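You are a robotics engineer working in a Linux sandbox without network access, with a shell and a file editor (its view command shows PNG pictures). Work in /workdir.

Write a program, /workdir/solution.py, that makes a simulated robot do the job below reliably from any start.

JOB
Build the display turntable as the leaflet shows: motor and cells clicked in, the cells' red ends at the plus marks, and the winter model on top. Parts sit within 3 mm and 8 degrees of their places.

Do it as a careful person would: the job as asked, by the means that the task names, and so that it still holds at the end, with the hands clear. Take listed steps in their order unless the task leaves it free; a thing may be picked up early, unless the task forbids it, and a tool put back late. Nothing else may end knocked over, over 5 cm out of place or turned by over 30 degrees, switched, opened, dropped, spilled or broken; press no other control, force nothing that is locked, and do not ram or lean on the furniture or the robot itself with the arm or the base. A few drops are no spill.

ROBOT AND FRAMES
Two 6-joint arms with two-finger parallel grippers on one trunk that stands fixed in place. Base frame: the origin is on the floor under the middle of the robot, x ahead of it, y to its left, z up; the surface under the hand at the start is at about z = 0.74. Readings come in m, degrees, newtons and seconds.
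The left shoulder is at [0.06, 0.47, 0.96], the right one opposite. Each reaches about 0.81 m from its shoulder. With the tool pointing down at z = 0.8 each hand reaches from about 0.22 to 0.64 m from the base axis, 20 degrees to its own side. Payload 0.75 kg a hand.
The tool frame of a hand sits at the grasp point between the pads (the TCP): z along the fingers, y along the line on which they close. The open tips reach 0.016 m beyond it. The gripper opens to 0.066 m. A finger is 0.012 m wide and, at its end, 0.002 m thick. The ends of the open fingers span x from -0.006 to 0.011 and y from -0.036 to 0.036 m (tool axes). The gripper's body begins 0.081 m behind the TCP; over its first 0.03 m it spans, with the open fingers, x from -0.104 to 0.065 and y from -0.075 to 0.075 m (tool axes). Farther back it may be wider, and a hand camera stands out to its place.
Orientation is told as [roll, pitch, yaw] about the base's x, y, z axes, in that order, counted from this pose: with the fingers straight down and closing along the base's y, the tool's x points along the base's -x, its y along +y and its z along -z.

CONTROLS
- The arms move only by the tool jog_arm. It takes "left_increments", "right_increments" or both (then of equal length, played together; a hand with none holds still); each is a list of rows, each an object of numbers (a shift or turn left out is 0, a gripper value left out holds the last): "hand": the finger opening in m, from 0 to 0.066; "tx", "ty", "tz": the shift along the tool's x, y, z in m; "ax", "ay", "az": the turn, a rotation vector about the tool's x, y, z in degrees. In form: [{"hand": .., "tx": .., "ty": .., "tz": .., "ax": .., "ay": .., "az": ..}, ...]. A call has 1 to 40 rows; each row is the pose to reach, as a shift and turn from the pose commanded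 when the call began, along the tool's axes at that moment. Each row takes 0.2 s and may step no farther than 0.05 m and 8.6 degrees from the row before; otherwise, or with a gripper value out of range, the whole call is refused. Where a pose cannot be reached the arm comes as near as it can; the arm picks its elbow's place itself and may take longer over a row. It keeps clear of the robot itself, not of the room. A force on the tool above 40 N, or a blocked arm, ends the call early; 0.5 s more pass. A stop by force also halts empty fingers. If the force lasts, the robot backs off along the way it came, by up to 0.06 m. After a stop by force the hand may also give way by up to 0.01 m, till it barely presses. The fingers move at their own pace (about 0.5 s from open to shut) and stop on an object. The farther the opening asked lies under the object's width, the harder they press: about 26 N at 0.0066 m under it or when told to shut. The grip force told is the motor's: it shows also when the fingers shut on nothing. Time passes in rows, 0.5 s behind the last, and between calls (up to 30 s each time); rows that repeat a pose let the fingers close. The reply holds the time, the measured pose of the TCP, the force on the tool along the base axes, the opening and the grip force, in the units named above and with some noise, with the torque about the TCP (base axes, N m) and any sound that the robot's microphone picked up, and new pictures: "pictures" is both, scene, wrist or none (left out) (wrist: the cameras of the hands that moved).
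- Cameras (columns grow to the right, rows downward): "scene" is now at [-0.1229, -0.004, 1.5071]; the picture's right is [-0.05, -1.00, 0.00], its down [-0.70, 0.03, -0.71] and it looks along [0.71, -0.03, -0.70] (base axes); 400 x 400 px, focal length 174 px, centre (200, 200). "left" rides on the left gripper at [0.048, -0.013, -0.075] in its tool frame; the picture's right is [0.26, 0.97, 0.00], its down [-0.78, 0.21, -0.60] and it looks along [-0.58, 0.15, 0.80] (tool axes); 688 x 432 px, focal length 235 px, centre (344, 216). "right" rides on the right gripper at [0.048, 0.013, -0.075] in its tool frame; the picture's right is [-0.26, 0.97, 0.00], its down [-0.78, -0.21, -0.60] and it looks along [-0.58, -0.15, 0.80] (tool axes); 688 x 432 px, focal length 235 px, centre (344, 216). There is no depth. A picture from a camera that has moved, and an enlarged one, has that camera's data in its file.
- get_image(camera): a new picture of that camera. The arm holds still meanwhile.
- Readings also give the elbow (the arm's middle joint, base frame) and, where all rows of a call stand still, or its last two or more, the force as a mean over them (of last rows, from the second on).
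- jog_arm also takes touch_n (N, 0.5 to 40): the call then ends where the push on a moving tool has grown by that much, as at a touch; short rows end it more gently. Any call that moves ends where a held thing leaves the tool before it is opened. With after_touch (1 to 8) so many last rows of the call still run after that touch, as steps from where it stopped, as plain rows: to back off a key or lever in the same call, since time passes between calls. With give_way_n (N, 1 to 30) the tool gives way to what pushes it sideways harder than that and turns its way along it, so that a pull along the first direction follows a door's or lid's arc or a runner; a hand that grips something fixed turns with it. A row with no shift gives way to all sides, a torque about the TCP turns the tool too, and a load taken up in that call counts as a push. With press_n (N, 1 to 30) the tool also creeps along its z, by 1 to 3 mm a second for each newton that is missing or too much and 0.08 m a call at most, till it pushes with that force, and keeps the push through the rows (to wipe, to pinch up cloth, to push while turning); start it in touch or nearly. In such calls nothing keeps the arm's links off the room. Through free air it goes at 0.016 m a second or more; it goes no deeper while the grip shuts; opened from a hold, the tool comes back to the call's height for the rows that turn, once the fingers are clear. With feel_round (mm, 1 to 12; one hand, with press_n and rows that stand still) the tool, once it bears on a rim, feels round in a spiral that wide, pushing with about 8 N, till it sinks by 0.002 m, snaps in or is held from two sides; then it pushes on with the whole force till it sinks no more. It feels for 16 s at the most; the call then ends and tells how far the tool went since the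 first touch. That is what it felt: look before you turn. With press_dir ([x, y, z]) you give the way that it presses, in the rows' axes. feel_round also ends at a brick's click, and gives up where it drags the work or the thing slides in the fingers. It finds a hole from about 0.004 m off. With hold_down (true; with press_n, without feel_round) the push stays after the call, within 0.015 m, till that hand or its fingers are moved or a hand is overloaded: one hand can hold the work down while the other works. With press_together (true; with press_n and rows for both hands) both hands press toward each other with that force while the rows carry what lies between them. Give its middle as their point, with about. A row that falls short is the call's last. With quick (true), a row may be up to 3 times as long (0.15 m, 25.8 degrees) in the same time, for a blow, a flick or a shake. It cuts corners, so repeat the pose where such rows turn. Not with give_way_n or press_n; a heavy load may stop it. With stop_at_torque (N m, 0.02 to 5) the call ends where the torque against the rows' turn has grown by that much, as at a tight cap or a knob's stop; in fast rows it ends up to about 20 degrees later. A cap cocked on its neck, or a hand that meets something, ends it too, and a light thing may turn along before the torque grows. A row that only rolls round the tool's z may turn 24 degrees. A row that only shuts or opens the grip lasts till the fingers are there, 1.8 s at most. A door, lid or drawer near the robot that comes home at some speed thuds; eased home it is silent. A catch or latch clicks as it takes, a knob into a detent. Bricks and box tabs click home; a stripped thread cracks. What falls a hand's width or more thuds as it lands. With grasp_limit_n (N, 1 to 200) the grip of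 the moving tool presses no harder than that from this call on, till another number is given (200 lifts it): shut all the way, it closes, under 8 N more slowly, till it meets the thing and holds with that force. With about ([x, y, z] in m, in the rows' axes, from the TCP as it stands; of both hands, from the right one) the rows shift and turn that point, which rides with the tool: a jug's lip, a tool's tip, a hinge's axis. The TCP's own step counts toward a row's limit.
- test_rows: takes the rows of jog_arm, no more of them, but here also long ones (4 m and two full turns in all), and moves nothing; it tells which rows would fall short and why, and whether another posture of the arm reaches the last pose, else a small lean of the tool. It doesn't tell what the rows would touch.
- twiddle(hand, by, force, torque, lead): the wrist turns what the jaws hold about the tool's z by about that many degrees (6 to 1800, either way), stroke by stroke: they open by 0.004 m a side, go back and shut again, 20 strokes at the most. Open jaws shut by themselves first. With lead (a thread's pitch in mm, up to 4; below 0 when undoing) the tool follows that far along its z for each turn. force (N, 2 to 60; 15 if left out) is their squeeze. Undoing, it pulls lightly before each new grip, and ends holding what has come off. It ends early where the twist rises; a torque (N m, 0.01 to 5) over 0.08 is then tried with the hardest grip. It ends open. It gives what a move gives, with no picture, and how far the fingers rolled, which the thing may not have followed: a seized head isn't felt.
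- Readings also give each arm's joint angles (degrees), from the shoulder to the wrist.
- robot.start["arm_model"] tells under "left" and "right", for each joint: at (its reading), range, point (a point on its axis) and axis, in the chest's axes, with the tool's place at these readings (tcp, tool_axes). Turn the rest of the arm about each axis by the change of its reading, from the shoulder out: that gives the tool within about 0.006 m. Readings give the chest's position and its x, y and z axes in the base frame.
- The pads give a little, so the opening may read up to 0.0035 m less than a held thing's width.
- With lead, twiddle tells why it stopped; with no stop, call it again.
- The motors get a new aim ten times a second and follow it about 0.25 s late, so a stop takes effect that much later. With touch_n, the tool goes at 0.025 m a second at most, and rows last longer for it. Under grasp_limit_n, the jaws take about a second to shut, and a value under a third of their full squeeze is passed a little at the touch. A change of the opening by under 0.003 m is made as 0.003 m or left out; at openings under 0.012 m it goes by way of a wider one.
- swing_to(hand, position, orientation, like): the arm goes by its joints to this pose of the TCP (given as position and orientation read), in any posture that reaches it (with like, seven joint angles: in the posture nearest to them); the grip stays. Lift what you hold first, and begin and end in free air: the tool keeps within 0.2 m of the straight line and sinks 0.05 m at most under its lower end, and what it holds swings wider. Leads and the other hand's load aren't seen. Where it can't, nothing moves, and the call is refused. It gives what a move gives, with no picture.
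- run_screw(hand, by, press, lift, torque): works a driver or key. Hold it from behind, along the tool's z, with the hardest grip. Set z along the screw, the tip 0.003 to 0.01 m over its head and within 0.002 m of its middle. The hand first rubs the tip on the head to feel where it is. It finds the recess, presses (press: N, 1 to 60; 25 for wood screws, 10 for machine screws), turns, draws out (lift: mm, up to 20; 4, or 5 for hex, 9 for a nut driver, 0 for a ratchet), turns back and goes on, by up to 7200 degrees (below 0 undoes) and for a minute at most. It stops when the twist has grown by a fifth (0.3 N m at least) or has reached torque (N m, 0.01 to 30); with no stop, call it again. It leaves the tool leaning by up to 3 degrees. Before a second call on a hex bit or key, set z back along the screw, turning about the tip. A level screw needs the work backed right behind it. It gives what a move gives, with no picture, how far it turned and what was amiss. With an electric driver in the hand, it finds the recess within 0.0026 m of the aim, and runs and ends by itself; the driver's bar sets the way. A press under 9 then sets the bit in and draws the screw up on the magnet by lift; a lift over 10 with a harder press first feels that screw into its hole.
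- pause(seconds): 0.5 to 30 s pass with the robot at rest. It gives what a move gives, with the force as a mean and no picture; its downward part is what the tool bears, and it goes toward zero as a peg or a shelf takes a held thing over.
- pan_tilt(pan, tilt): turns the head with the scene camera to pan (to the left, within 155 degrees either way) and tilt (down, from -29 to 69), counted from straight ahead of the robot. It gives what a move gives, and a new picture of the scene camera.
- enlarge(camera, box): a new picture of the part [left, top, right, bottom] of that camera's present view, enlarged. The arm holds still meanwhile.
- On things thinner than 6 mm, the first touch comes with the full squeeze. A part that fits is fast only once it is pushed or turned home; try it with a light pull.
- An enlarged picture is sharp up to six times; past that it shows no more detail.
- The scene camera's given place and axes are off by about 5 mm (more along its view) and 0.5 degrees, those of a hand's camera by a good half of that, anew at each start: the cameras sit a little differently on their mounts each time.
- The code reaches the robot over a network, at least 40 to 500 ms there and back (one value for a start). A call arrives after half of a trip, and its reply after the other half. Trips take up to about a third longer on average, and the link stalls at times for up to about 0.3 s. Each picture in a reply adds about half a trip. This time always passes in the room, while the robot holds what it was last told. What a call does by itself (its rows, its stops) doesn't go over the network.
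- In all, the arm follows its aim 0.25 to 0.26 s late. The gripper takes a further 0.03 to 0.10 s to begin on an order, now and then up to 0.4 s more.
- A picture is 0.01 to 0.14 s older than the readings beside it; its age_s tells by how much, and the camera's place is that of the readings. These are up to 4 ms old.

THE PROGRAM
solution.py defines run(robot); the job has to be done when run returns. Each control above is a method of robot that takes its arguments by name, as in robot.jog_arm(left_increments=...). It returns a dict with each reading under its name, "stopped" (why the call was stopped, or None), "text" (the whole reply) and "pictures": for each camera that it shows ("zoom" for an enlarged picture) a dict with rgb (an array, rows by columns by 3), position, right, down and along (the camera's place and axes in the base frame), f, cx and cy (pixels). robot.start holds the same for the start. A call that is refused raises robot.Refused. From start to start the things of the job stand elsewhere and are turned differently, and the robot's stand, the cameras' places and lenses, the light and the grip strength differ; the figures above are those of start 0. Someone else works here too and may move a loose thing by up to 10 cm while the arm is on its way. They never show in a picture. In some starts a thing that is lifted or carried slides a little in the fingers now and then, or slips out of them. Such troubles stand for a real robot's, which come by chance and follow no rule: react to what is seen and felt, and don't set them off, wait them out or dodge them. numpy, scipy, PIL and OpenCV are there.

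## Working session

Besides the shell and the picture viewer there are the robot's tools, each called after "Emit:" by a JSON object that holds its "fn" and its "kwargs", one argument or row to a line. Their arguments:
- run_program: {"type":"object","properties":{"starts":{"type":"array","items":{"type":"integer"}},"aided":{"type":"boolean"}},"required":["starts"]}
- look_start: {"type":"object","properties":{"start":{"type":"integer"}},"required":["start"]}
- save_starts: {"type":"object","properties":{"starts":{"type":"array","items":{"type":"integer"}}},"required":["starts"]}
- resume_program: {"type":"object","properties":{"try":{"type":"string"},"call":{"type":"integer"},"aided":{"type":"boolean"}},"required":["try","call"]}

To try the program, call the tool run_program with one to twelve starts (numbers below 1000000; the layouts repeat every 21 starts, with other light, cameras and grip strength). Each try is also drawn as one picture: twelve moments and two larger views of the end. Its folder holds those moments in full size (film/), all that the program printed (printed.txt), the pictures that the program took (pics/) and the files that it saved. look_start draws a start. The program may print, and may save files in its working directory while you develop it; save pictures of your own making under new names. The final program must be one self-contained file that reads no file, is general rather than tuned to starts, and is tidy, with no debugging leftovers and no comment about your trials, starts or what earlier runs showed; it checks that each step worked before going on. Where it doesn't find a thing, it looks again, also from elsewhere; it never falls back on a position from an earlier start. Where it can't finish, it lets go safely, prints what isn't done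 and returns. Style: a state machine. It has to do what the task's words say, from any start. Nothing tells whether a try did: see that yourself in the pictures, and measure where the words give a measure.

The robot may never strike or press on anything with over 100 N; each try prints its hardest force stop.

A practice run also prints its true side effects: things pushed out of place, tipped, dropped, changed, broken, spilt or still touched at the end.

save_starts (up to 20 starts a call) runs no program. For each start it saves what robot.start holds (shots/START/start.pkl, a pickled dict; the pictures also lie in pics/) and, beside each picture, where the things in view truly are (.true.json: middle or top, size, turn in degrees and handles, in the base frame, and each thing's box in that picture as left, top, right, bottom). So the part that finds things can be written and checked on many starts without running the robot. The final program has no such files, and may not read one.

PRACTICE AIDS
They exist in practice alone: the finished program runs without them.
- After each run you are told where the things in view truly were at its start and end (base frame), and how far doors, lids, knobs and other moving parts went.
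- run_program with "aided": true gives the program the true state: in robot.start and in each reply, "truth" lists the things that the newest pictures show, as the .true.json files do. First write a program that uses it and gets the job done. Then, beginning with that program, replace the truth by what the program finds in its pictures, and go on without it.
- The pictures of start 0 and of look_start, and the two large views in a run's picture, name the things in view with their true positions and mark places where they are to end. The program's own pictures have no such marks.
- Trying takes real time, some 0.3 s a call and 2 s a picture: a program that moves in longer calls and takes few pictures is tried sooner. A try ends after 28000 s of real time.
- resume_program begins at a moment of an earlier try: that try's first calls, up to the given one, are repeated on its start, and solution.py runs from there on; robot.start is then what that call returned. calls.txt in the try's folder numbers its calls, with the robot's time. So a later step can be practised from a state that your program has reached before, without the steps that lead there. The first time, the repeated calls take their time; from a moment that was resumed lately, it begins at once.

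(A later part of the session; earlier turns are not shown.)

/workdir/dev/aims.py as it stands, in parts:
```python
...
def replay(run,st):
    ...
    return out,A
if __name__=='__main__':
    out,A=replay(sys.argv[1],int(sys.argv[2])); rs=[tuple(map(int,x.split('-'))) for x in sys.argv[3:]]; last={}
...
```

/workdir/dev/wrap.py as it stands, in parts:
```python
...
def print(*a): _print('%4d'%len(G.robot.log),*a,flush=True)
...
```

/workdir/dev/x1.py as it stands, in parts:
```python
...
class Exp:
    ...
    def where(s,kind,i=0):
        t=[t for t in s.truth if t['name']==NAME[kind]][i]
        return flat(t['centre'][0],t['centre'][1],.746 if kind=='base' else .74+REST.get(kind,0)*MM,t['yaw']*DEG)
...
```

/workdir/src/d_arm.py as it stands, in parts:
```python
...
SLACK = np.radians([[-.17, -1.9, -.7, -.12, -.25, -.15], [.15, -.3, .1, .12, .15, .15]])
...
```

View /workdir/runs/017_start4/film.png

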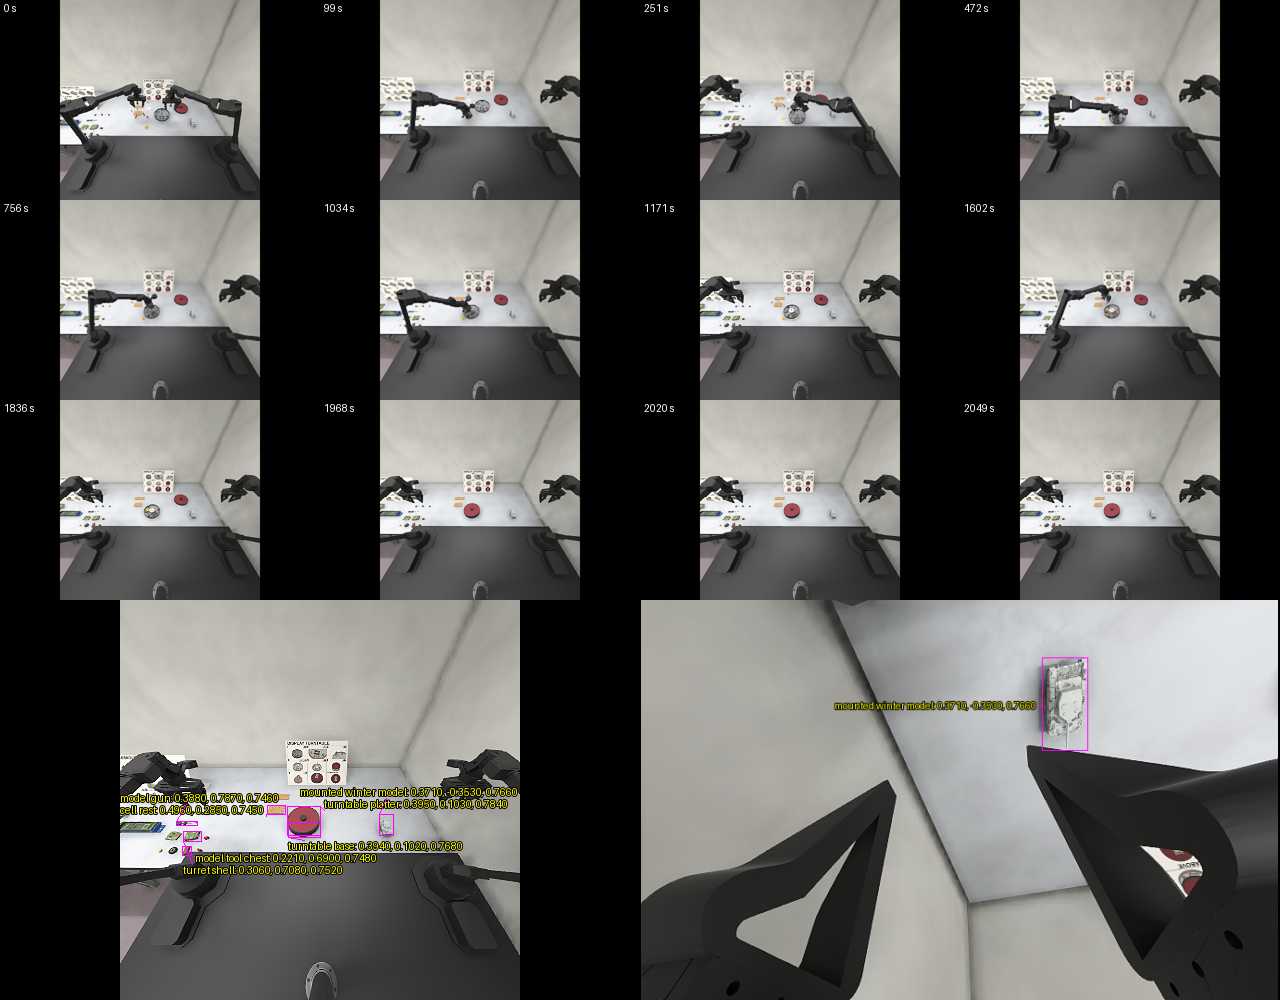

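```bash
cd /workdir; python3 dev/aims.py 017 4 1350-1372 1392-1415 | cut -c1-220
```

```text
1350 r 8 daim  0.01  3.16  0.81  1.83 -4.30 -2.27 | dq -0.14  3.23  0.78  2.45 -3.78 -2.83 | lag  0.18 -0.57  1.87 -0.56 -1.34  0.86 | F [1.4, 0.5, 2.2] q [ 19.  39.  85.  17.  35. -41.]
1351 r 3 daim  0.44  0.00 -1.17 -1.35  2.49  1.45 | dq  0.21  0.06 -0.33 -1.29  2.04  1.24 | lag  0.41 -0.63  1.03 -0.63 -0.90  1.07 | F [-5.4, -1.5, 2.0] q [ 19.  39.  85.  16.  37. -40.]
1352 r 2 daim -0.00 -2.72  1.28  1.15 -2.69 -1.25 | dq  0.07 -1.11  0.02  0.43 -1.54 -0.39 | lag  0.34 -2.24  2.29  0.10 -2.04  0.22 | F [5.7, 2.2, -2.9]
1353 r 5 daim -0.07  2.56  0.00 -0.60 -0.10  0.50 | dq -0.05  0.67  0.69  0.09 -1.14 -0.53 | lag  0.32 -0.35  1.61 -0.59 -1.00  1.25 | F [0.9, 0.2, 1.7]
1354 r 3 daim -0.04  0.00 -0.91 -0.79  2.24  0.69 | dq  0.03  0.02 -0.11 -0.71  1.86  0.65 | lag  0.24 -0.36  0.81 -0.67 -0.63  1.29 | F [-3.9, -1.2, 1.6]
1355 r 2 daim -0.43  0.38 -0.11 -0.06 -0.75 -0.09 | dq -0.23  0.45 -0.15  0.11 -0.42 -0.16 | lag  0.03 -0.43  0.85 -0.84 -0.95  1.36 | F [-3.7, -0.5, 1.7]
1357 r 1 daim  0.00  0.00 -0.00  0.00  0.00 -0.00 | dq -0.07  0.02 -0.10 -0.03  0.10  0.25 | lag  0.10 -0.45  0.95 -0.81 -1.05  1.11 | F [-5.0, -1.5, 1.2]
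1358 r 3 daim  0.58  0.22  1.12  1.71 -2.20 -1.47 | dq  0.35  0.27  0.11  1.06 -1.90 -1.11 | lag  0.33 -0.50  1.97 -0.17 -1.34  0.75 | F [2.2, 0.8, 1.7]
1359 r 3 daim -0.52  0.84 -1.27 -1.52  2.24  1.18 | dq -0.28  0.82 -0.53 -0.84  1.89  0.59 | lag  0.09 -0.48  1.23 -0.84 -0.99  1.33 | F [-3.4, -1.0, 0.7]
1360 r 2 daim  0.52 -2.50  1.33  1.88 -2.92 -1.62 | dq  0.24 -0.65  0.20  1.19 -2.20 -0.77 | lag  0.36 -2.34  2.36 -0.14 -1.71  0.49 | F [5.2, 2.0, -1.9]
1361 r 4 daim -0.07 -0.38 -0.06 -1.13  0.70  0.88 | dq  0.02 -0.73  0.59 -0.84  0.27  0.36 | lag  0.28 -1.99  1.71 -0.43 -1.28  1.02 | F [6.9, 2.0, -2.7]
1362 r 3 daim -0.44  2.64 -1.01 -0.79  2.21  0.82 | dq -0.40  1.02 -0.24 -0.34  1.97  0.35 | lag  0.23 -0.36  0.94 -0.87 -1.04  1.49 | F [-3.9, -2.4, 1.4]
1363 r 2 daim  0.48  0.84 -0.24  0.32 -0.97 -0.43 | dq  0.18  0.76 -0.13  0.34 -0.69 -0.58 | lag  0.53 -0.28  0.83 -0.90 -1.31  1.64 | F [-4.3, -0.3, 1.8]
1364 r 2 daim  0.03 -2.57  1.35  1.90 -2.48 -1.63 | dq  0.03 -0.80  0.07  1.70 -1.92 -1.44 | lag  0.53 -2.05  2.11 -0.70 -1.87  1.45 | F [6.3, 2.8, -2.7]
1365 r 3 daim -0.04  0.30 -1.41 -2.18  3.53  1.96 | dq  0.04 -0.04 -0.50 -2.43  2.78  2.58 | lag  0.46 -1.71  1.20 -0.45 -1.12  0.83 | F [-2.7, -1.5, -2.1]
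1366 r 2 daim  0.04 -1.36  1.32  1.58 -2.46 -1.25 | dq  0.13 -0.81  0.57  1.37 -2.35 -1.14 | lag  0.37 -2.26  1.96 -0.24 -1.23  0.72 | F [6.5, 1.8, -3.5]
1367 r 3 daim -0.52  0.30 -1.26 -1.89  3.04  1.66 | dq -0.22 -0.08 -0.47 -1.79  2.78  1.52 | lag  0.07 -1.88  1.17 -0.34 -0.97  0.86 | F [-0.8, 0.1, -2.1]
1368 r 2 daim  0.52 -1.13  1.15  1.43 -2.16 -1.11 | dq  0.27 -0.66 -0.10  1.12 -1.31 -0.55 | lag  0.32 -2.35  2.42 -0.03 -1.82  0.30 | F [6.4, 1.0, -2.0]
1369 r 3 daim -0.49 -0.70 -0.18 -1.29  1.11  1.09 | dq -0.19 -0.68  0.21 -0.36  0.23  0.21 | lag  0.01 -2.37  2.03 -0.96 -0.94  1.18 | F [5.8, 2.7, -2.6]
1370 r 3 daim  0.04  0.60 -1.33 -0.88  2.79  0.94 | dq -0.10 -0.01 -0.64 -1.31  3.07  0.96 | lag  0.15 -1.75  1.34 -0.53 -1.21  1.16 | F [-1.6, -0.2, -1.3]
1372 r 1 daim -0.00  0.00 -0.65  0.11  0.44 -0.70 | dq -0.05 -0.03 -0.21  0.15  0.21 -0.31 | lag  0.20 -1.73  0.90 -0.57 -0.98  0.77 | F [0.1, -1.0, -1.7]
1392 r 1 daim -0.00 -0.00  0.00 -0.00 -0.00  0.00 | dq  0.03  0.19 -0.13  0.19  0.14 -0.42 | lag  0.45 -0.43  0.75 -0.95 -0.71  1.54 | F [-3.5, -1.2, -0.2] q [ 19.  39.  86.  16.  36. -40.]
1393 r 3 daim -0.03  0.81 -0.05  0.24 -0.89 -0.36 | dq  0.00  0.60 -0.32  0.29 -0.70 -0.26 | lag  0.42 -0.22  1.02 -0.99 -0.89  1.44 | F [-1.3, -1.2, 1.6] q [ 19.  40.  85.  16.  35. -40.]
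1394 r 3 daim -0.01 -0.08  1.19  1.47 -2.07 -0.95 | dq  0.16  0.14  0.27  1.08 -1.40 -0.77 | lag  0.24 -0.44  1.95 -0.60 -1.56  1.25 | F [1.6, 1.2, 1.4]
1395 r 3 daim -0.50  0.55 -1.25 -1.31  2.16  0.74 | dq -0.20  0.49 -0.14 -1.50  1.37  1.11 | lag -0.06 -0.38  0.84 -0.41 -0.77  0.88 | F [-6.3, -2.5, 1.6]
1396 r 2 daim  0.03 -2.67  1.27  1.45 -2.42 -1.20 | dq -0.11 -0.80  0.01  1.19 -1.81 -0.95 | lag  0.09 -2.26  2.10 -0.15 -1.38  0.62 | F [6.8, 1.8, -2.4]
1397 r 4 daim  0.51 -0.33 -0.06 -0.90  0.65  0.72 | dq  0.27 -0.39  0.27 -0.46  0.31  0.27 | lag  0.33 -2.20  1.78 -0.58 -1.04  1.07 | F [6.5, 1.7, -2.0]
1398 r 3 daim -0.53  2.88 -1.08 -0.76  2.15  0.78 | dq -0.46  0.95 -0.17 -0.44  1.52  0.28 | lag  0.26 -0.27  0.87 -0.91 -0.41  1.57 | F [-2.9, -1.4, 2.1]
1399 r 2 daim  0.50  0.61 -0.17  0.27 -0.86 -0.36 | dq  0.48  0.79 -0.26 -0.41 -0.02  0.12 | lag  0.28 -0.45  0.96 -0.23 -1.26  1.08 | F [-5.4, -1.7, 2.7]
1400 r 2 daim -0.48 -2.42  1.35  1.80 -2.67 -1.62 | dq -0.42 -0.74  0.55  1.53 -2.62 -1.24 | lag  0.22 -2.13  1.76  0.05 -1.32  0.69 | F [6.3, 1.8, -2.7]
1401 r 3 daim  0.48  0.30 -1.06 -1.71  2.83  1.55 | dq  0.34 -0.01 -0.27 -0.94  2.26  1.06 | lag  0.37 -1.82  0.97 -0.72 -0.74  1.19 | F [-0.5, -1.4, -2.9]
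1402 r 2 daim -0.51  1.81 -0.27 -0.09 -0.20  0.07 | dq -0.13  0.55 -0.11 -0.01 -0.13 -0.10 | lag -0.01 -0.56  0.81 -0.80 -0.82  1.36 | F [-3.9, -0.7, 2.4]
1403 r 2 daim  0.54 -2.31  1.32  1.69 -2.44 -1.49 | dq  0.25 -0.71  0.33  1.08 -2.09 -0.78 | lag  0.27 -2.17  1.80 -0.19 -1.16  0.66 | F [5.5, 1.7, -3.1]
1404 r 3 daim -0.53  0.30 -1.10 -1.71  2.84  1.55 | dq -0.15 -0.01 -0.24 -1.48  2.36  1.41 | lag -0.11 -1.86  0.94 -0.42 -0.68  0.80 | F [1.3, 1.4, -2.7]
1405 r 2 daim -0.00  1.87 -0.24  0.05 -0.26  0.04 | dq -0.16  0.40 -0.17  0.39  0.04 -0.60 | lag  0.04 -0.39  0.87 -0.76 -0.97  1.43 | F [-5.0, -0.4, 0.4]
1406 r 2 daim  0.54 -2.53  1.31  1.46 -2.23 -1.34 | dq  0.19 -0.79  0.14  1.52 -1.69 -1.16 | lag  0.39 -2.14  2.04 -0.82 -1.51  1.25 | F [7.5, 1.3, -2.2]
1407 r 3 daim -0.54  0.23 -1.34 -1.91  3.35  1.76 | dq -0.22 -0.00 -0.31 -2.02  2.81  1.78 | lag  0.07 -1.90  1.01 -0.71 -0.97  1.23 | F [-0.1, 0.6, -3.3]
1408 r 2 daim  0.54 -1.05  1.27  1.45 -2.51 -1.21 | dq  0.15 -0.97  0.66  1.44 -2.36 -1.16 | lag  0.45 -1.98  1.61 -0.70 -1.12  1.18 | F [6.2, 2.9, -2.0]
1409 r 3 daim -0.02  0.30 -0.91 -1.54  2.63  1.40 | dq  0.06  0.00 -0.29 -1.46  2.00  1.31 | lag  0.38 -1.68  0.99 -0.78 -0.49  1.27 | F [1.3, 1.1, -3.0]
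1410 r 2 daim -0.51  1.63 -0.29 -0.12  0.29  0.11 | dq -0.13  0.26 -0.27 -0.72  0.96  0.62 | lag -0.00 -0.32  0.97 -0.18 -1.16  0.76 | F [-5.4, -2.7, 0.6]
1411 r 2 daim  0.53 -2.52  1.13  1.34 -2.29 -1.12 | dq -0.01 -0.76  0.28  1.86 -1.95 -1.71 | lag  0.54 -2.07  1.83 -0.70 -1.50  1.35 | F [6.5, 1.8, -1.7]
1412 r 3 daim -0.03  0.30 -1.13 -1.60  2.90  1.45 | dq  0.07 -0.09 -0.13 -1.40  2.32  1.15 | lag  0.44 -1.68  0.83 -0.90 -0.92  1.65 | F [-0.8, 0.9, -3.2]
1413 r 2 daim -0.01  1.71 -0.13 -0.03 -0.37  0.01 | dq -0.00  0.37 -0.10 -0.04 -0.06  0.07 | lag  0.43 -0.34  0.80 -0.88 -1.24  1.58 | F [-5.5, -1.9, 0.8]
1414 r 2 daim -0.01  0.38 -0.10  0.07 -0.12 -0.11 | dq  0.00  0.56 -0.11  0.18 -0.30 -0.22 | lag  0.42 -0.52  0.81 -1.00 -1.06  1.70 | F [-4.6, -1.3, 2.0]
1415 r 2 daim  0.02 -2.38  1.37  1.56 -2.42 -1.05 | dq  0.02 -0.90  0.74  1.09 -2.41 -0.48 | lag  0.42 -2.01  1.43 -0.53 -1.07  1.12 | F [6.9, 2.3, -1.9]
```

```bash
cd /workdir; cat > dev/drift.py <<'E'
exec(open('/workdir/dev/aims.py').read().split("if __name__")[0])
out,A=replay(sys.argv[1],int(sys.argv[2]))
for side in ('left','right'):
    o=[x for x in out if x[1]==side]; rows=[]
    for a,b in zip(o,o[1:]):
        dq=np.degrees(b[3]-a[3]); lag=np.degrees(b[4]-b[3]) if b[4] is not None else np.zeros(6)
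        S=np.degrees(SLACK); off=np.where(dq>.3,lag-S[1],np.where(dq<-.3,lag-S[0],np.nan))
        rows.append(np.r_[b[0],off,b[2]==0])
    rows=np.array(rows); print(side)
    for k in range(0,len(rows),30):
        r=rows[k:k+30]; print('%4d-%4d'%(r[0,0],r[-1,0]),np.round(np.nanmedian(r[:,1:7],0),2),'sd',np.round(np.nanstd(r[:,1:7],0),2),'swings',int(r[:,7].sum()))
E
python3 dev/drift.py 017 4 2>/dev/null; grep -c swing_to runs/017_start4/calls.txt; head -5 runs/017_start4/calls.txt | cut -c1-200
python3 -c "
import pickle,collections
L=pickle.load(open('/workdir/runs/017_start4/log.pkl','rb'))
C=collections.Counter()
import re
for i,(n,k,r) in enumerate(L):
    for l in r.get('text','').split('\n'):
        if not l.startswith(('left_','right_','chest','head','time_s')) and n!='enlarge': 
            key=re.sub(r'[-\d.]+','#',l)[:150]
            C[key]+=1
            if C[key]<=2 and 'joints allow' not in l: print(i+1,l[:300])
print(C.most_common(20))
"
```

```text
left
  12- 158 [ 0.1   0.15 -0.2  -0.01 -0.11 -0.03] sd [0.15 0.57 0.48 0.21 0.32 0.24] swings 0
 160- 198 [ 0.08  0.31  0.08 -0.18 -0.28  0.19] sd [0.17 0.15 0.35 0.29 0.22 0.26] swings 0
 199- 231 [ 0.43  0.06  0.09 -0.09 -0.42  0.22] sd [0.16 0.09 0.18 0.13 0.21 0.32] swings 0
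 232- 274 [ 0.1   0.72 -0.08 -0.07  0.09  0.02] sd [0.35 0.72 0.72 0.3  0.36 0.35] swings 0
 275- 308 [ 0.05  0.88  0.01 -0.16  0.16  0.1 ] sd [0.05 0.14 0.18 0.14 0.19 0.17] swings 0
 311- 345 [ 0.04  0.83 -0.07 -0.63  0.2   0.29] sd [0.17 0.16 0.32 0.21 0.21 0.28] swings 0
 346- 389 [ 0.72  0.8   0.11 -0.75  0.13 -0.08] sd [1.08 0.43 0.54 0.54 0.16 0.84] swings 0
 390- 434 [ 0.04  0.89 -0.22 -0.73  0.15  0.87] sd [0.64 0.4  0.62 0.33 0.48 0.71] swings 0
 435- 472 [ 0.08  0.82  0.05 -0.71  0.19  0.7 ] sd [0.12 0.12 0.23 0.18 0.18 0.35] swings 0
 473- 504 [ 0.13  0.9  -0.13 -1.07  0.28  0.64] sd [0.   0.21 0.3  0.12 0.29 0.47] swings 0
 505- 540 [-0.13  0.6   0.09 -0.99  0.06  0.53] sd [0.18 0.23 0.29 0.28 0.19 0.29] swings 0
 541- 576 [-0.14  0.71 -0.01 -0.91  0.31  0.5 ] sd [0.   0.09 0.   0.26 0.19 0.39] swings 0
 577- 614 [-0.03  0.76  0.38 -2.06  0.15  1.24] sd [0.   0.08 0.25 0.69 0.26 0.75] swings 0
 615- 648 [ 0.23  0.64   nan -2.15  0.12  1.85] sd [0.   0.1   nan 0.63 0.22 0.78] swings 0
 649- 682 [ 0.13  0.71  0.6  -3.28  0.08  2.63] sd [0.   0.09 0.28 2.12 0.15 2.13] swings 0
 683- 718 [  nan  0.74   nan -7.51  0.05  7.24] sd [ nan 0.02  nan 2.15 0.13 2.21] swings 0
 719- 750 [-0.16  0.66   nan -6.59 -0.04  6.56] sd [0.   0.07  nan 2.15 0.22 2.25] swings 0
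 751- 786 [ 0.13  0.82   nan -6.63  0.09  6.46] sd [0.   0.08  nan 2.27 0.21 2.36] swings 0
 787- 820 [ -0.1    0.71   0.29  10.61   0.03 -11.03] sd [ 0.11  0.27  0.   16.44  0.3  16.55] swings 0
 821- 927 [-0.01  0.77 -0.13  1.57 -0.01 -1.52] sd [0.76 0.43 0.56 5.55 0.27 5.29] swings 0
 928- 964 [ 0.05  0.78  0.05 -0.79  0.15  0.39] sd [0.14 0.2  0.35 0.4  0.28 0.19] swings 0
 966- 998 [-0.19  0.3   0.04 -1.26  0.35  0.58] sd [0.19 0.65 0.59 0.32 0.28 0.25] swings 0
 999-1036 [ 0.22  0.73 -0.03 -1.2   0.27  0.63] sd [0.41 0.06 0.29 0.32 0.15 0.4 ] swings 0
1037-1070 [ 0.04  0.59  0.52 -1.2  -0.06  0.74] sd [0.14 0.13 0.   0.36 0.09 0.49] swings 0
1071-1104 [-0.17  0.28  0.17 -1.36  0.23  0.47] sd [0.12 0.2  0.35 0.39 0.22 0.43] swings 0
1105-1139 [-0.22  0.85  0.12 -0.77  0.33  0.37] sd [0.21 0.36 0.34 0.3  0.24 0.38] swings 0
1140-1175 [-0.44  0.77 -0.12 -1.    0.26  0.53] sd [0.29 0.22 0.22 0.29 0.23 0.32] swings 0
1176-1209 [-0.03  0.59  0.38 -1.25  0.03  0.38] sd [0.   0.02 0.   0.16 0.42 0.33] swings 0
1210-1243 [ 0.06  0.67  0.27 -1.19  0.14  0.65] sd [0.   0.16 0.03 0.25 0.14 0.27] swings 0
1244-1275 [-0.23  0.27  0.39 -1.32  0.01  0.49] sd [0.07 0.23 0.59 0.48 0.27 0.57] swings 0
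1276-1309 [-0.2   0.41 -0.24 -0.98  0.21  0.15] sd [0.14 0.16 0.3  0.31 0.28 0.41] swings 0
1310-1331 [-0.14  0.58 -0.6  -0.36  0.11 -0.03] sd [0.59 0.6  1.35 0.36 0.22 0.35] swings 0
right
  15-  87 [ 0.04 -0.2  -0.36 -0.08  0.1  -0.05] sd [0.27 0.64 0.68 0.16 0.3  0.25] swings 0
  89- 131 [ 0.52 -0.13  1.54 -0.03 -0.83  1.18] sd [0.28 0.23 0.81 0.34 0.44 0.31] swings 0
 132-1357 [ 0.39  0.44  0.45 -0.06 -0.35  1.03] sd [0.3  0.57 0.93 0.45 0.53 0.4 ] swings 0
1358-1400 [ 0.4  -0.15  1.72 -0.41 -1.08  0.92] sd [0.52 0.2  0.36 0.3  0.53 0.47] swings 0
1401-1430 [ 0.27 -0.17  1.7  -0.61 -0.9   1.1 ] sd [0.09 0.11 0.17 0.27 0.26 0.31] swings 0
1431-1461 [ 0.14 -0.17  1.73 -0.52 -0.86  1.21] sd [0.09 0.14 0.2  0.21 0.27 0.35] swings 0
1462-1503 [ 0.18 -0.19  1.68 -0.52 -0.83  1.04] sd [0.39 0.23 0.62 0.33 0.46 0.42] swings 0
1504-1535 [-0.    0.06  0.69 -0.14 -0.25  0.81] sd [0.24 0.55 1.31 0.29 0.7  0.27] swings 0
1537-1561 [ 1.24  0.24 -0.33  0.03  0.23  0.8 ] sd [0.   0.4  0.58 0.42 0.3  0.4 ] swings 0
2
1 1.8 s swing_to
2 3.9 s swing_to
3 5.1 s pan_tilt
4 5.4 s enlarge
5 5.8 s enlarge
13 taken
16 taken
87 stops so far: 1, the hardest at 40 N
87 stopped in row 4 (right hand): the force on the tool passed its limit at 40 N (the readings are from after the stop); the commanded pose is now the measured one
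88 stops so far: 1, the hardest at 40 N
216 heard: snap
245 stopped in row 5 (left hand): the held thing left the tool; the commanded pose is now the measured one
299 heard: snap
397 heard: pop
[('stops so far: #, the hardest at # N', 1185), ("left joints allow a turn about the tool's z of: [#, #]", 948), ("right joints allow a turn about the tool's z of: [#, #]", 263), ('taken', 88), ('heard: snap', 3), ('stopped in row # (right hand): the force on the tool passed its limit at # N (the readings are from after the stop); the commanded pose is now the mea', 1), ('stopped in row # (left hand): the held thing left the tool; the commanded pose is now the measured one', 1), ('heard: pop', 1)]
```

```bash
cd /workdir/runs/017_start4; awk '$1>=60 && $1<=235' printed.txt | cut -c1-330 | grep -v "    base" | head -60
```

```text
  69     sink mm[-1.16 -1.69 6.93] deg[-0.4 0.4 -0.1] F [ 0.5 -0.5  1.6] | 2
  71     sink mm[-1.80 -1.37 -3.63] deg[-0.7 0.8 -0.0] F [-2.8 -3.9  1.6] | 2
  82 SET_DOWN t=145/120
  87 set_down: the right arm was stopped: stopped in row 4 (right hand): the force on the tool passed its limit at 40 N (the readings are from after the stop); the commanded pose is now the measured one
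  87 RECOVER t=152/129
  91 SURVEY t=157/133
 101     platter 0.91 model 0.91 large gear 0.94 cell 0.98 cell 0.96 roller 0.94 roller 0.88 roller 0.78 small gear 0.91 motor 0.76
 101 CHOOSE t=162/150
 101 FETCH t=162/151 base right spot [0.33 0.04 0.74] cost 1.0 pitch -8 [443.4 -40.1 747.7 | 0.0 0.0 -90.8]
 117     sink mm[0.15 -1.09 8.80] deg[-1.2 0.7 0.3] F [-3.6 -6.4 -0.1] | 4
 120     sink mm[-0.97 -1.78 -0.08] deg[-1.0 0.8 0.4] F [-5.1 -5.8  0.4] | 3
 123 SET_DOWN t=203/176
 141     sink mm[1.34 -0.54 -0.75] deg[-0.3 -0.1 0.3] F [-1.9 -3.1  7. ] | 4
 165 CHOOSE t=291/247
 165 FETCH t=291/247 cell left seat cost 1.3 pitch 0 [443.2 291.1 746.4 | -0.1 -5.3 -3.1]
 167     loose cell 0.61 0.91 mm[-4.21 2.17 3.67] deg[-0.2 -3.7 -0.6] z 10.9
 169     loose cell 0.62 0.57 0.42 0.58 mm[-0.51 0.92 -0.00] deg[0.0 0.0 -0.7] z 10.9
 173     sink mm[0.53 0.76 8.23] deg[-0.1 0.0 0.3] F [-2.1  1.4  1.8] | 3
 178     sink mm[-0.73 1.55 0.27] deg[0.2 0.4 -0.1] F [-2.5  1.2  1. ] | 5
 185 SEAT t=315/264
 189     held cell 0.54 0.79 0.79 0.79 0.35 0.21 0.79 0.57 mm[0.05 0.04 -1.04] deg[-0.0 1.8 -0.3] gap 12.9
 195     held cell 0.52 0.25 0.71 0.72 0.26 0.16 0.14 0.71 mm[-0.01 0.00 0.00] deg[-0.0 0.0 -0.1] gap 12.9
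 216       HEARD snap
 219     sink mm[-0.30 0.09 0.40] deg[0.8 0.0 0.2] F [-6.6  9.6 18.8] | 0.1,1.1,18.0 -1.6,0.3,17.4 -0.0,-1.4,17.7 0.3,2.3,17.5 0.7,0.5,17.8 -0.9,-0.7,17.8 -1.1,0.6,17.4 1.2,1.0,18.5 0.7,0.6,18.5 -0.1,0.1,18.3 -0.7,-0.7,14.6 1.1,0.6,14.3 0.9,-0.7,11.7 0.6,-0.1,8.6 0.1,0.3,7.2 -0.1,0.2,5.8 -0.4,0.3,4.7 -0.4,0.2,4.5 -0.4,0.4,2.7 -0
 223 CHECK t=362/313
 226     sits cell True 0.76 mm[0.26 0.26 0.18] deg[0.4 -1.0 -0.8]
 226 CHOOSE t=363/316
 226 FETCH t=363/316 cell left seat cost 0.5 pitch 0 [472.9 205.3 746.7 | -0.0 -0.0 -146.7]
 230     loose cell 0.90 0.96 mm[-2.50 1.58 0.01] deg[-0.0 0.0 0.5] z 6.7
 234     loose cell 0.40 0.62 0.50 0.60 mm[0.80 0.67 2.25] deg[0.1 -0.1 0.1] z 9.0
```

```bash
cd /workdir/runs/017_start4; awk '$1>=820 && $1<=1215' printed.txt | cut -c1-250 | grep -v -e "SURVEY" -e "RECOVER" -e CHOOSE | head -90
```

```text
 823     held large gear 0.97 mm[0.00 0.02 -0.01] deg[-0.0 -0.0 0.0] gap 16.3
 824     base left 0.95 474 mm[-0.03 -0.58 0.74] deg[0.0 0.0 -0.0] surprise 2.0
 844     sink mm[1.57 -0.36 0.05] deg[-0.6 -0.3 0.2] F [-9.   9.6 19.2] | 1.8,-0.7,41.7 -0.2,-1.2,40.9 0.6,-0.6,41.0 0.6,-0.5,41.0 -0.7,-1.1,37.4 -1.5,-1.6,37.1 0.3,0.0,37.3 0.4,0.4,34.5 -1.1,0.6,31.1 0.2,1.0,27.1 0.2,1.0,24.7 -0.0,0.9,21.3 0.1,1.0,1
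 846 CHECK t=1070/1131
 848     base left 0.87 718 mm[0.60 -0.54 -0.32] deg[0.1 -0.0 -0.0] surprise 2.4
 849     sits large gear True 0.94 mm[-1.47 -0.50 0.95] deg[-0.3 0.6 0.9]
 849 choose: the small gear cannot be taken where it lies
 859     platter 0.92 model 0.91 roller 0.94 roller 0.79 roller 0.78 small gear 0.91
 859 choose: the small gear cannot be taken where it lies
 868     platter 0.92 model 0.90 roller 0.94 roller 0.89 roller 0.73 small gear 0.91
 868 choose: the small gear cannot be taken where it lies
 877     platter 0.92 model 0.91 roller 0.95 roller 0.77 roller 0.75 small gear 0.91
 877 choose: the small gear cannot be taken where it lies
 886     platter 0.94 model 0.91 roller 0.94 roller 0.81 roller 0.75 small gear 0.91
 886 choose: the small gear cannot be taken where it lies
 895     platter 0.93 model 0.90 roller 0.93 roller 0.78 roller 0.75 small gear 0.91
 895 choose: the small gear cannot be taken where it lies
 904     platter 0.92 model 0.90 roller 0.95 roller 0.80 roller 0.75 small gear 0.91
 904 choose: the small gear cannot be taken where it lies
 913     platter 0.93 model 0.91 roller 0.94 roller 0.79 roller 0.76 small gear 0.91
 913 choose: the small gear cannot be taken where it lies
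 922     platter 0.92 model 0.90 roller 0.95 roller 0.82 roller 0.76 small gear 0.93
 922 FETCH t=1082/1289 small gear left seat cost 0.0 pitch 0 [306.3 188.3 738.0 | -3.1 7.9 4.6]
 924     loose small gear 0.84 0.95 mm[-5.82 -1.95 0.02] deg[0.0 -0.0 0.0] z -1.7
 929     loose small gear 0.62 0.94 mm[-0.18 0.89 1.82] deg[3.0 -7.8 -3.0] z 0.1
 932     sink mm[-1.43 -0.51 8.05] deg[-0.3 -0.0 0.3] F [ 0.7 -0.2  1.7] | 2
 934     sink mm[0.96 -1.79 0.14] deg[-0.8 -0.4 0.6] F [0.4 0.4 2.3] | 2
 937 SEAT t=1201/1308
 941     held small gear 0.81 mm[1.81 -0.03 -1.50] deg[-0.2 1.4 0.0] gap 12.6
 942     base left 0.91 524 mm[-0.78 -0.34 -0.44] deg[-0.3 -0.1 0.3] surprise 2.9
 944     held small gear 0.81 mm[0.08 -0.01 -0.14] deg[-0.1 0.4 0.0] gap 12.6
 945     base left 0.91 547 mm[-0.33 -0.24 -0.13] deg[-0.2 -0.2 0.2] surprise 2.4
 956     sink mm[-0.63 0.64 1.93] deg[0.3 0.6 -0.1] F [-8.5  7.3 20.5] | -1.0,-0.0,21.5 -0.5,-0.5,21.6 1.7,0.9,18.2 -0.2,1.0,17.4 -1.3,0.5,12.6 -0.9,0.7,8.4 -1.0,0.7,4.0 -1.0,0.7,2.8 -0.8,0.6,2.2 -0.7,0.7,1.9 -0.6,0.6,1.9
 959 CHECK t=1225/1343
 961     base left 0.93 642 mm[0.09 -0.40 -0.14] deg[-0.2 -0.2 0.2] surprise 2.0
 962     sits small gear True 0.84 mm[-0.89 -0.39 2.30] deg[-2.5 4.2 -0.2]
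 962 FETCH t=1227/1347 roller left seat cost 2.0 pitch 0 [523.9 365.9 748.7 | 0.0 0.0 -104.2]
 965     loose roller 0.87 0.87 mm[0.33 4.46 -0.01] deg[0.0 -0.0 -5.5] z 8.9
 976     loose roller 0.84 0.83 mm[0.06 -0.04 -0.01] deg[0.0 -0.0 0.1] z 8.8
 979     sink mm[-2.91 -3.95 4.42] deg[-0.6 1.9 0.3] F [-4.5  1.   1.6] | 2
 980     sink mm[-1.42 -4.47 -0.62] deg[-0.7 1.5 0.2] F [-1.2  1.   2.1] | 1
 992 SEAT t=1267/1374
 996     held roller 0.07 0.66 0.65 0.67 0.09 0.08 0.65 0.15 mm[-0.26 0.07 -0.72] deg[0.0 0.6 -0.1] gap 16.3
 997     base left 0.96 446 mm[0.96 -0.65 -0.06] deg[-0.1 0.0 0.4] surprise 2.9
1008     held roller 0.07 0.05 0.65 0.67 0.08 0.08 0.48 0.17 mm[0.06 0.03 -0.11] deg[0.0 -0.1 -0.2] gap 16.3
1009     base left 0.95 428 mm[0.53 -0.51 -0.31] deg[-0.0 0.4 0.5] surprise 2.2
1012     held roller 0.10 0.05 0.69 0.68 0.11 0.08 0.69 0.20 mm[-0.09 0.02 0.21] deg[0.0 0.3 -0.1] gap 16.3
1013     base left 0.95 428 mm[0.28 -0.43 -0.11] deg[0.1 0.2 0.3] surprise 1.6
1017     sink mm[-0.03 0.37 14.15] deg[-0.6 -0.2 0.5] F [-7.3  6.6 19.2] | 1.2,-0.1,15.2 -0.4,0.6,14.5 -0.1,0.5,14.3 -0.0,0.4,14.1
1018     held roller 0.10 0.01 0.67 0.65 0.09 0.09 0.52 0.18 mm[0.03 -0.01 -0.08] deg[-0.0 -0.1 -0.1] gap 16.3
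1019     base left 0.95 423 mm[0.56 -0.43 -0.53] deg[0.0 0.1 0.2] surprise 2.2
1022     sink mm[0.13 0.58 14.76] deg[-0.7 -0.2 0.4] F [-8.8  9.2 18.4] | 0.0,0.8,14.7 0.0,0.7,14.8 0.1,0.6,14.8
1023     held roller 0.08 0.00 0.67 0.66 0.08 0.08 0.49 0.13 mm[0.02 0.02 -0.04] deg[0.0 -0.0 -0.1] gap 16.3
1024     base left 0.95 426 mm[1.07 -0.43 -0.26] deg[0.1 0.2 0.1] surprise 2.7
1042     sink mm[-0.09 -2.55 13.36] deg[-0.3 1.0 0.5] F [-0.8  0.3 12. ] | -0.6,1.4,14.8 -0.5,0.1,15.3 1.0,-4.6,14.6 -0.5,-4.1,14.6 -0.5,-4.0,14.6 -0.5,-3.9,14.6 -0.8,-3.5,14.7 -0.8,-3.2,14.7 -0.8,-3.3,14.7 -0.8,-3.2,14.7 -0.8,-3.2,14.7 -0.9,-3.1,14.
1043     held roller 0.08 0.05 0.65 0.61 0.10 0.08 0.64 0.18 mm[-0.01 0.02 -0.05] deg[0.0 0.1 -0.1] gap 16.3
1044     base left 0.96 408 mm[0.16 0.93 -0.05] deg[0.1 0.4 0.8] surprise 3.9
1050     held roller 0.08 0.04 0.66 0.64 0.07 0.08 0.69 0.19 mm[-0.05 -0.00 0.11] deg[0.0 0.3 -0.0] gap 16.3
1051     base left 0.95 424 mm[0.10 0.30 -0.05] deg[0.0 0.2 0.5] surprise 2.5
1069     sink mm[-0.50 -1.99 2.86] deg[-0.5 -0.2 -0.5] F [-11.3   9.6  21.1] | -0.7,-1.4,15.1 -0.7,-1.4,15.1 -0.7,-1.4,15.1 -0.8,-1.4,15.1 -0.8,-1.4,15.1 -0.8,-1.4,15.1 -0.8,-1.4,15.1 -0.8,-1.4,15.2 -3.0,0.2,12.3 -1.5,-0.3,12.4 -1.4,-0.5,12.2 -1.3,-0
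1072 CHECK t=1350/1553
1074     base left 0.97 534 mm[0.50 -0.47 0.19] deg[-0.0 -0.2 -0.3] surprise 2.2
1075     sits roller True 0.79 mm[-0.04 -0.70 1.22] deg[0.8 0.1 -0.1]
1075 FETCH t=1351/1556 roller left seat cost 9.5 pitch 8 [549.9 298.8 748.7 | 0.0 -0.0 100.6]
1078     loose roller 0.86 0.86 mm[0.24 2.69 -0.00] deg[0.0 0.0 -4.1] z 8.5
1085     loose roller 0.79 0.82 0.81 0.82 0.20 0.51 mm[0.04 0.05 0.56] deg[0.0 -0.0 179.9] z 9.0
1089     sink mm[2.10 -4.07 8.05] deg[-0.9 -0.4 0.2] F [-2.5  0.6  1.9] | 3
1091     sink mm[-1.54 -1.80 -1.28] deg[-0.5 0.7 0.3] F [-3.6  0.8  1.1] | 2
1103 SEAT t=1394/1581
1107     held roller 0.82 mm[0.30 0.03 -0.96] deg[0.0 0.2 -0.3] gap 16.7
1108 seat: the base is not where it was
1109 SET_DOWN t=1405/1592
1123     sink mm[0.21 -0.88 -0.61] deg[-0.6 -0.4 0.2] F [-2.1  3.8 15.7] | 8
1126 FETCH t=1426/1611 roller left seat cost 1.5 pitch 0 [280.0 200.0 749.2 | 0.0 0.0 135.0]
1128     loose roller 0.77 0.87 0.85 0.86 0.21 0.55 mm[-0.02 -0.58 -0.01] deg[0.0 -0.0 -179.4] z 9.0
1131     loose roller 0.71 0.82 0.70 0.80 0.30 0.49 mm[-0.03 0.03 -0.04] deg[-0.0 -0.0 -0.5] z 8.9
1137     sink mm[-1.61 -0.96 8.65] deg[0.1 0.6 0.3] F [-0.9  2.3  0.7] | 5
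1141     sink mm[-1.34 -1.24 -0.08] deg[0.1 0.5 0.3] F [-0.8  1.2  2.2] | 4
1146 SEAT t=1451/1632
1150     held roller 0.82 mm[-0.46 0.09 0.61] deg[-0.0 0.5 -0.2] gap 16.7
1151     base left 0.81 335 mm[-0.11 -0.34 -0.06] deg[-0.1 -0.2 -0.3] surprise 1.6
1159     held roller 0.09 0.05 0.74 0.75 0.21 0.09 0.20 0.12 mm[-0.03 0.05 0.08] deg[-0.0 0.1 -0.2] gap 16.7
1160     base left 0.79 330 mm[-0.21 -0.27 -0.31] deg[0.1 -0.2 -0.3] surprise 1.9
1164     sink mm[-0.52 -0.45 12.38] deg[-0.3 0.5 0.4] F [-6.1 10.3 19.9] | -0.7,-0.2,12.6 -0.7,-0.3,12.5 -0.7,-0.4,12.5 -0.5,-0.5,12.4
1165     held roller 0.09 0.03 0.76 0.76 0.23 0.07 0.20 0.10 mm[0.03 -0.00 -0.08] deg[0.0 -0.1 -0.2] gap 16.7
1166     base left 0.80 330 mm[0.63 -0.29 -0.37] deg[0.1 -0.2 -0.2] surprise 2.1
1181     sink mm[-0.78 -1.37 12.51] deg[-0.7 0.1 0.3] F [-8.8  8.6 20.3] | -1.2,-0.3,12.7 -1.2,-0.3,12.7 -1.1,-0.6,12.7 -1.0,-0.6,12.7 -1.1,-0.8,12.6 -1.1,-0.8,12.6 -1.1,-0.9,12.6 -1.1,-0.9,12.6 -1.1,-1.0,12.6 -1.1,-1.1,12.6 -1.0,-1.1,12.7 -1.0,-1.1,
1182     held roller 0.09 0.04 0.77 0.73 0.22 0.04 0.21 0.12 mm[0.03 -0.00 -0.07] deg[-0.0 -0.1 -0.1] gap 16.7
1183     base left 0.79 340 mm[1.08 -0.80 -0.20] deg[0.2 -0.1 0.1] surprise 3.5
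1199     sink mm[0.35 -1.84 10.26] deg[-0.9 -0.3 0.4] F [-8.9 10.8 19.5] | -1.2,0.4,12.4 -1.2,0.3,12.4 -1.1,0.2,12.4 -1.1,0.1,12.4 -1.1,0.0,12.4 -1.2,-0.2,12.5 -1.2,-0.3,12.4 -1.2,-0.4,12.4 -1.0,-0.4,12.4 3.4,-1.7,12.4 -0.4,-0.5,11.9 0.1,-1.6,10.4 -0
```

```bash
cd /workdir/runs/017_start4; cat ../../dev/mont.py; ls o*roller*.jpg o*cell*.jpg o*motor*.jpg | tr '\n' ' '
```

```text
import sys, os
from PIL import Image, ImageDraw
# usage: mont.py out cols scale files...   (env G = gamma)
out, cols, sc = sys.argv[1], int(sys.argv[2]), float(sys.argv[3])
g=float(os.environ.get('G',1))
ims=[Image.open(f).convert('RGB').point(lambda v:255*(v/255)**g) for f in sys.argv[4:]]
ims=[i.resize((int(i.width*sc),int(i.height*sc)),Image.LANCZOS) for i in ims]
w=max(i.width for i in ims); h=max(i.height for i in ims)
rows=(len(ims)+cols-1)//cols
M=Image.new('RGB',(w*cols,h*rows))
for k,(i,f) in enumerate(zip(ims,sys.argv[4:])):
    ImageDraw.Draw(i).text((3,3),f.split('/')[-1],fill=(0,255,255))
    M.paste(i,((k%cols)*w,(k//cols)*h))
M.save(out)
o005_167_loosecell.jpg o006_169_loosecell.jpg o007_189_heldcell.jpg o008_195_heldcell.jpg o009_226_sitscell.jpg o010_230_loosecell.jpg o011_234_loosecell.jpg o013_261_loosecell.jpg o014_267_loosecell.jpg o015_282_heldcell.jpg o016_285_heldcell.jpg o017_310_sitscell.jpg o018_314_loosemotor.jpg o019_320_loosemotor.jpg o020_324_loosemotor.jpg o021_337_heldmotor.jpg o022_361_sitsmotor.jpg o024_377_loosemotor.jpg o025_379_loosemotor.jpg o026_393_heldmotor.jpg o029_426_loosemotor.jpg o030_432_loosemotor.jpg o031_449_heldmotor.jpg o032_458_heldmotor.jpg o033_465_heldmotor.jpg o034_469_heldmotor.jpg o035_503_sitsmotor.jpg o075_965_looseroller.jpg o076_976_looseroller.jpg o077_996_heldroller.jpg o078_1008_heldroller.jpg o079_1012_heldroller.jpg o080_1018_heldroller.jpg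 o081_1023_heldroller.jpg o082_1043_heldroller.jpg o083_1050_heldroller.jpg o084_1075_sitsroller.jpg o085_1078_looseroller.jpg o086_1085_looseroller.jpg o087_1107_heldroller.jpg o089_1128_looseroller.jpg o090_1131_looseroller.jpg o091_1150_heldroller.jpg o092_1159_heldroller.jpg o094_1165_heldroller.jpg o096_1182_heldroller.jpg o098_1201_heldroller.jpg o100_1213_heldroller.jpg o102_1242_sitsroller.jpg o103_1245_looseroller.jpg o104_1250_looseroller.jpg o105_1278_looseroller.jpg o106_1281_looseroller.jpg o107_1303_heldroller.jpg o108_1315_heldroller.jpg o109_1330_sitsroller.jpg o110_1334_sitscell.jpg o111_1335_sitscell.jpg o112_1336_sitsmotor.jpg o115_1339_sitsroller.jpg o116_1340_sitsroller.jpg o117_1341_sitsroller.jpg o118_1344_sitscell.jpg 
```

```bash
cd /workdir/runs/017_start4; python3 ../../dev/mont.py /tmp/m.png 3 0.8 o077* o091* o094* o107* o007* o006* o020* o021* o022*
```

```text
(no output)
```

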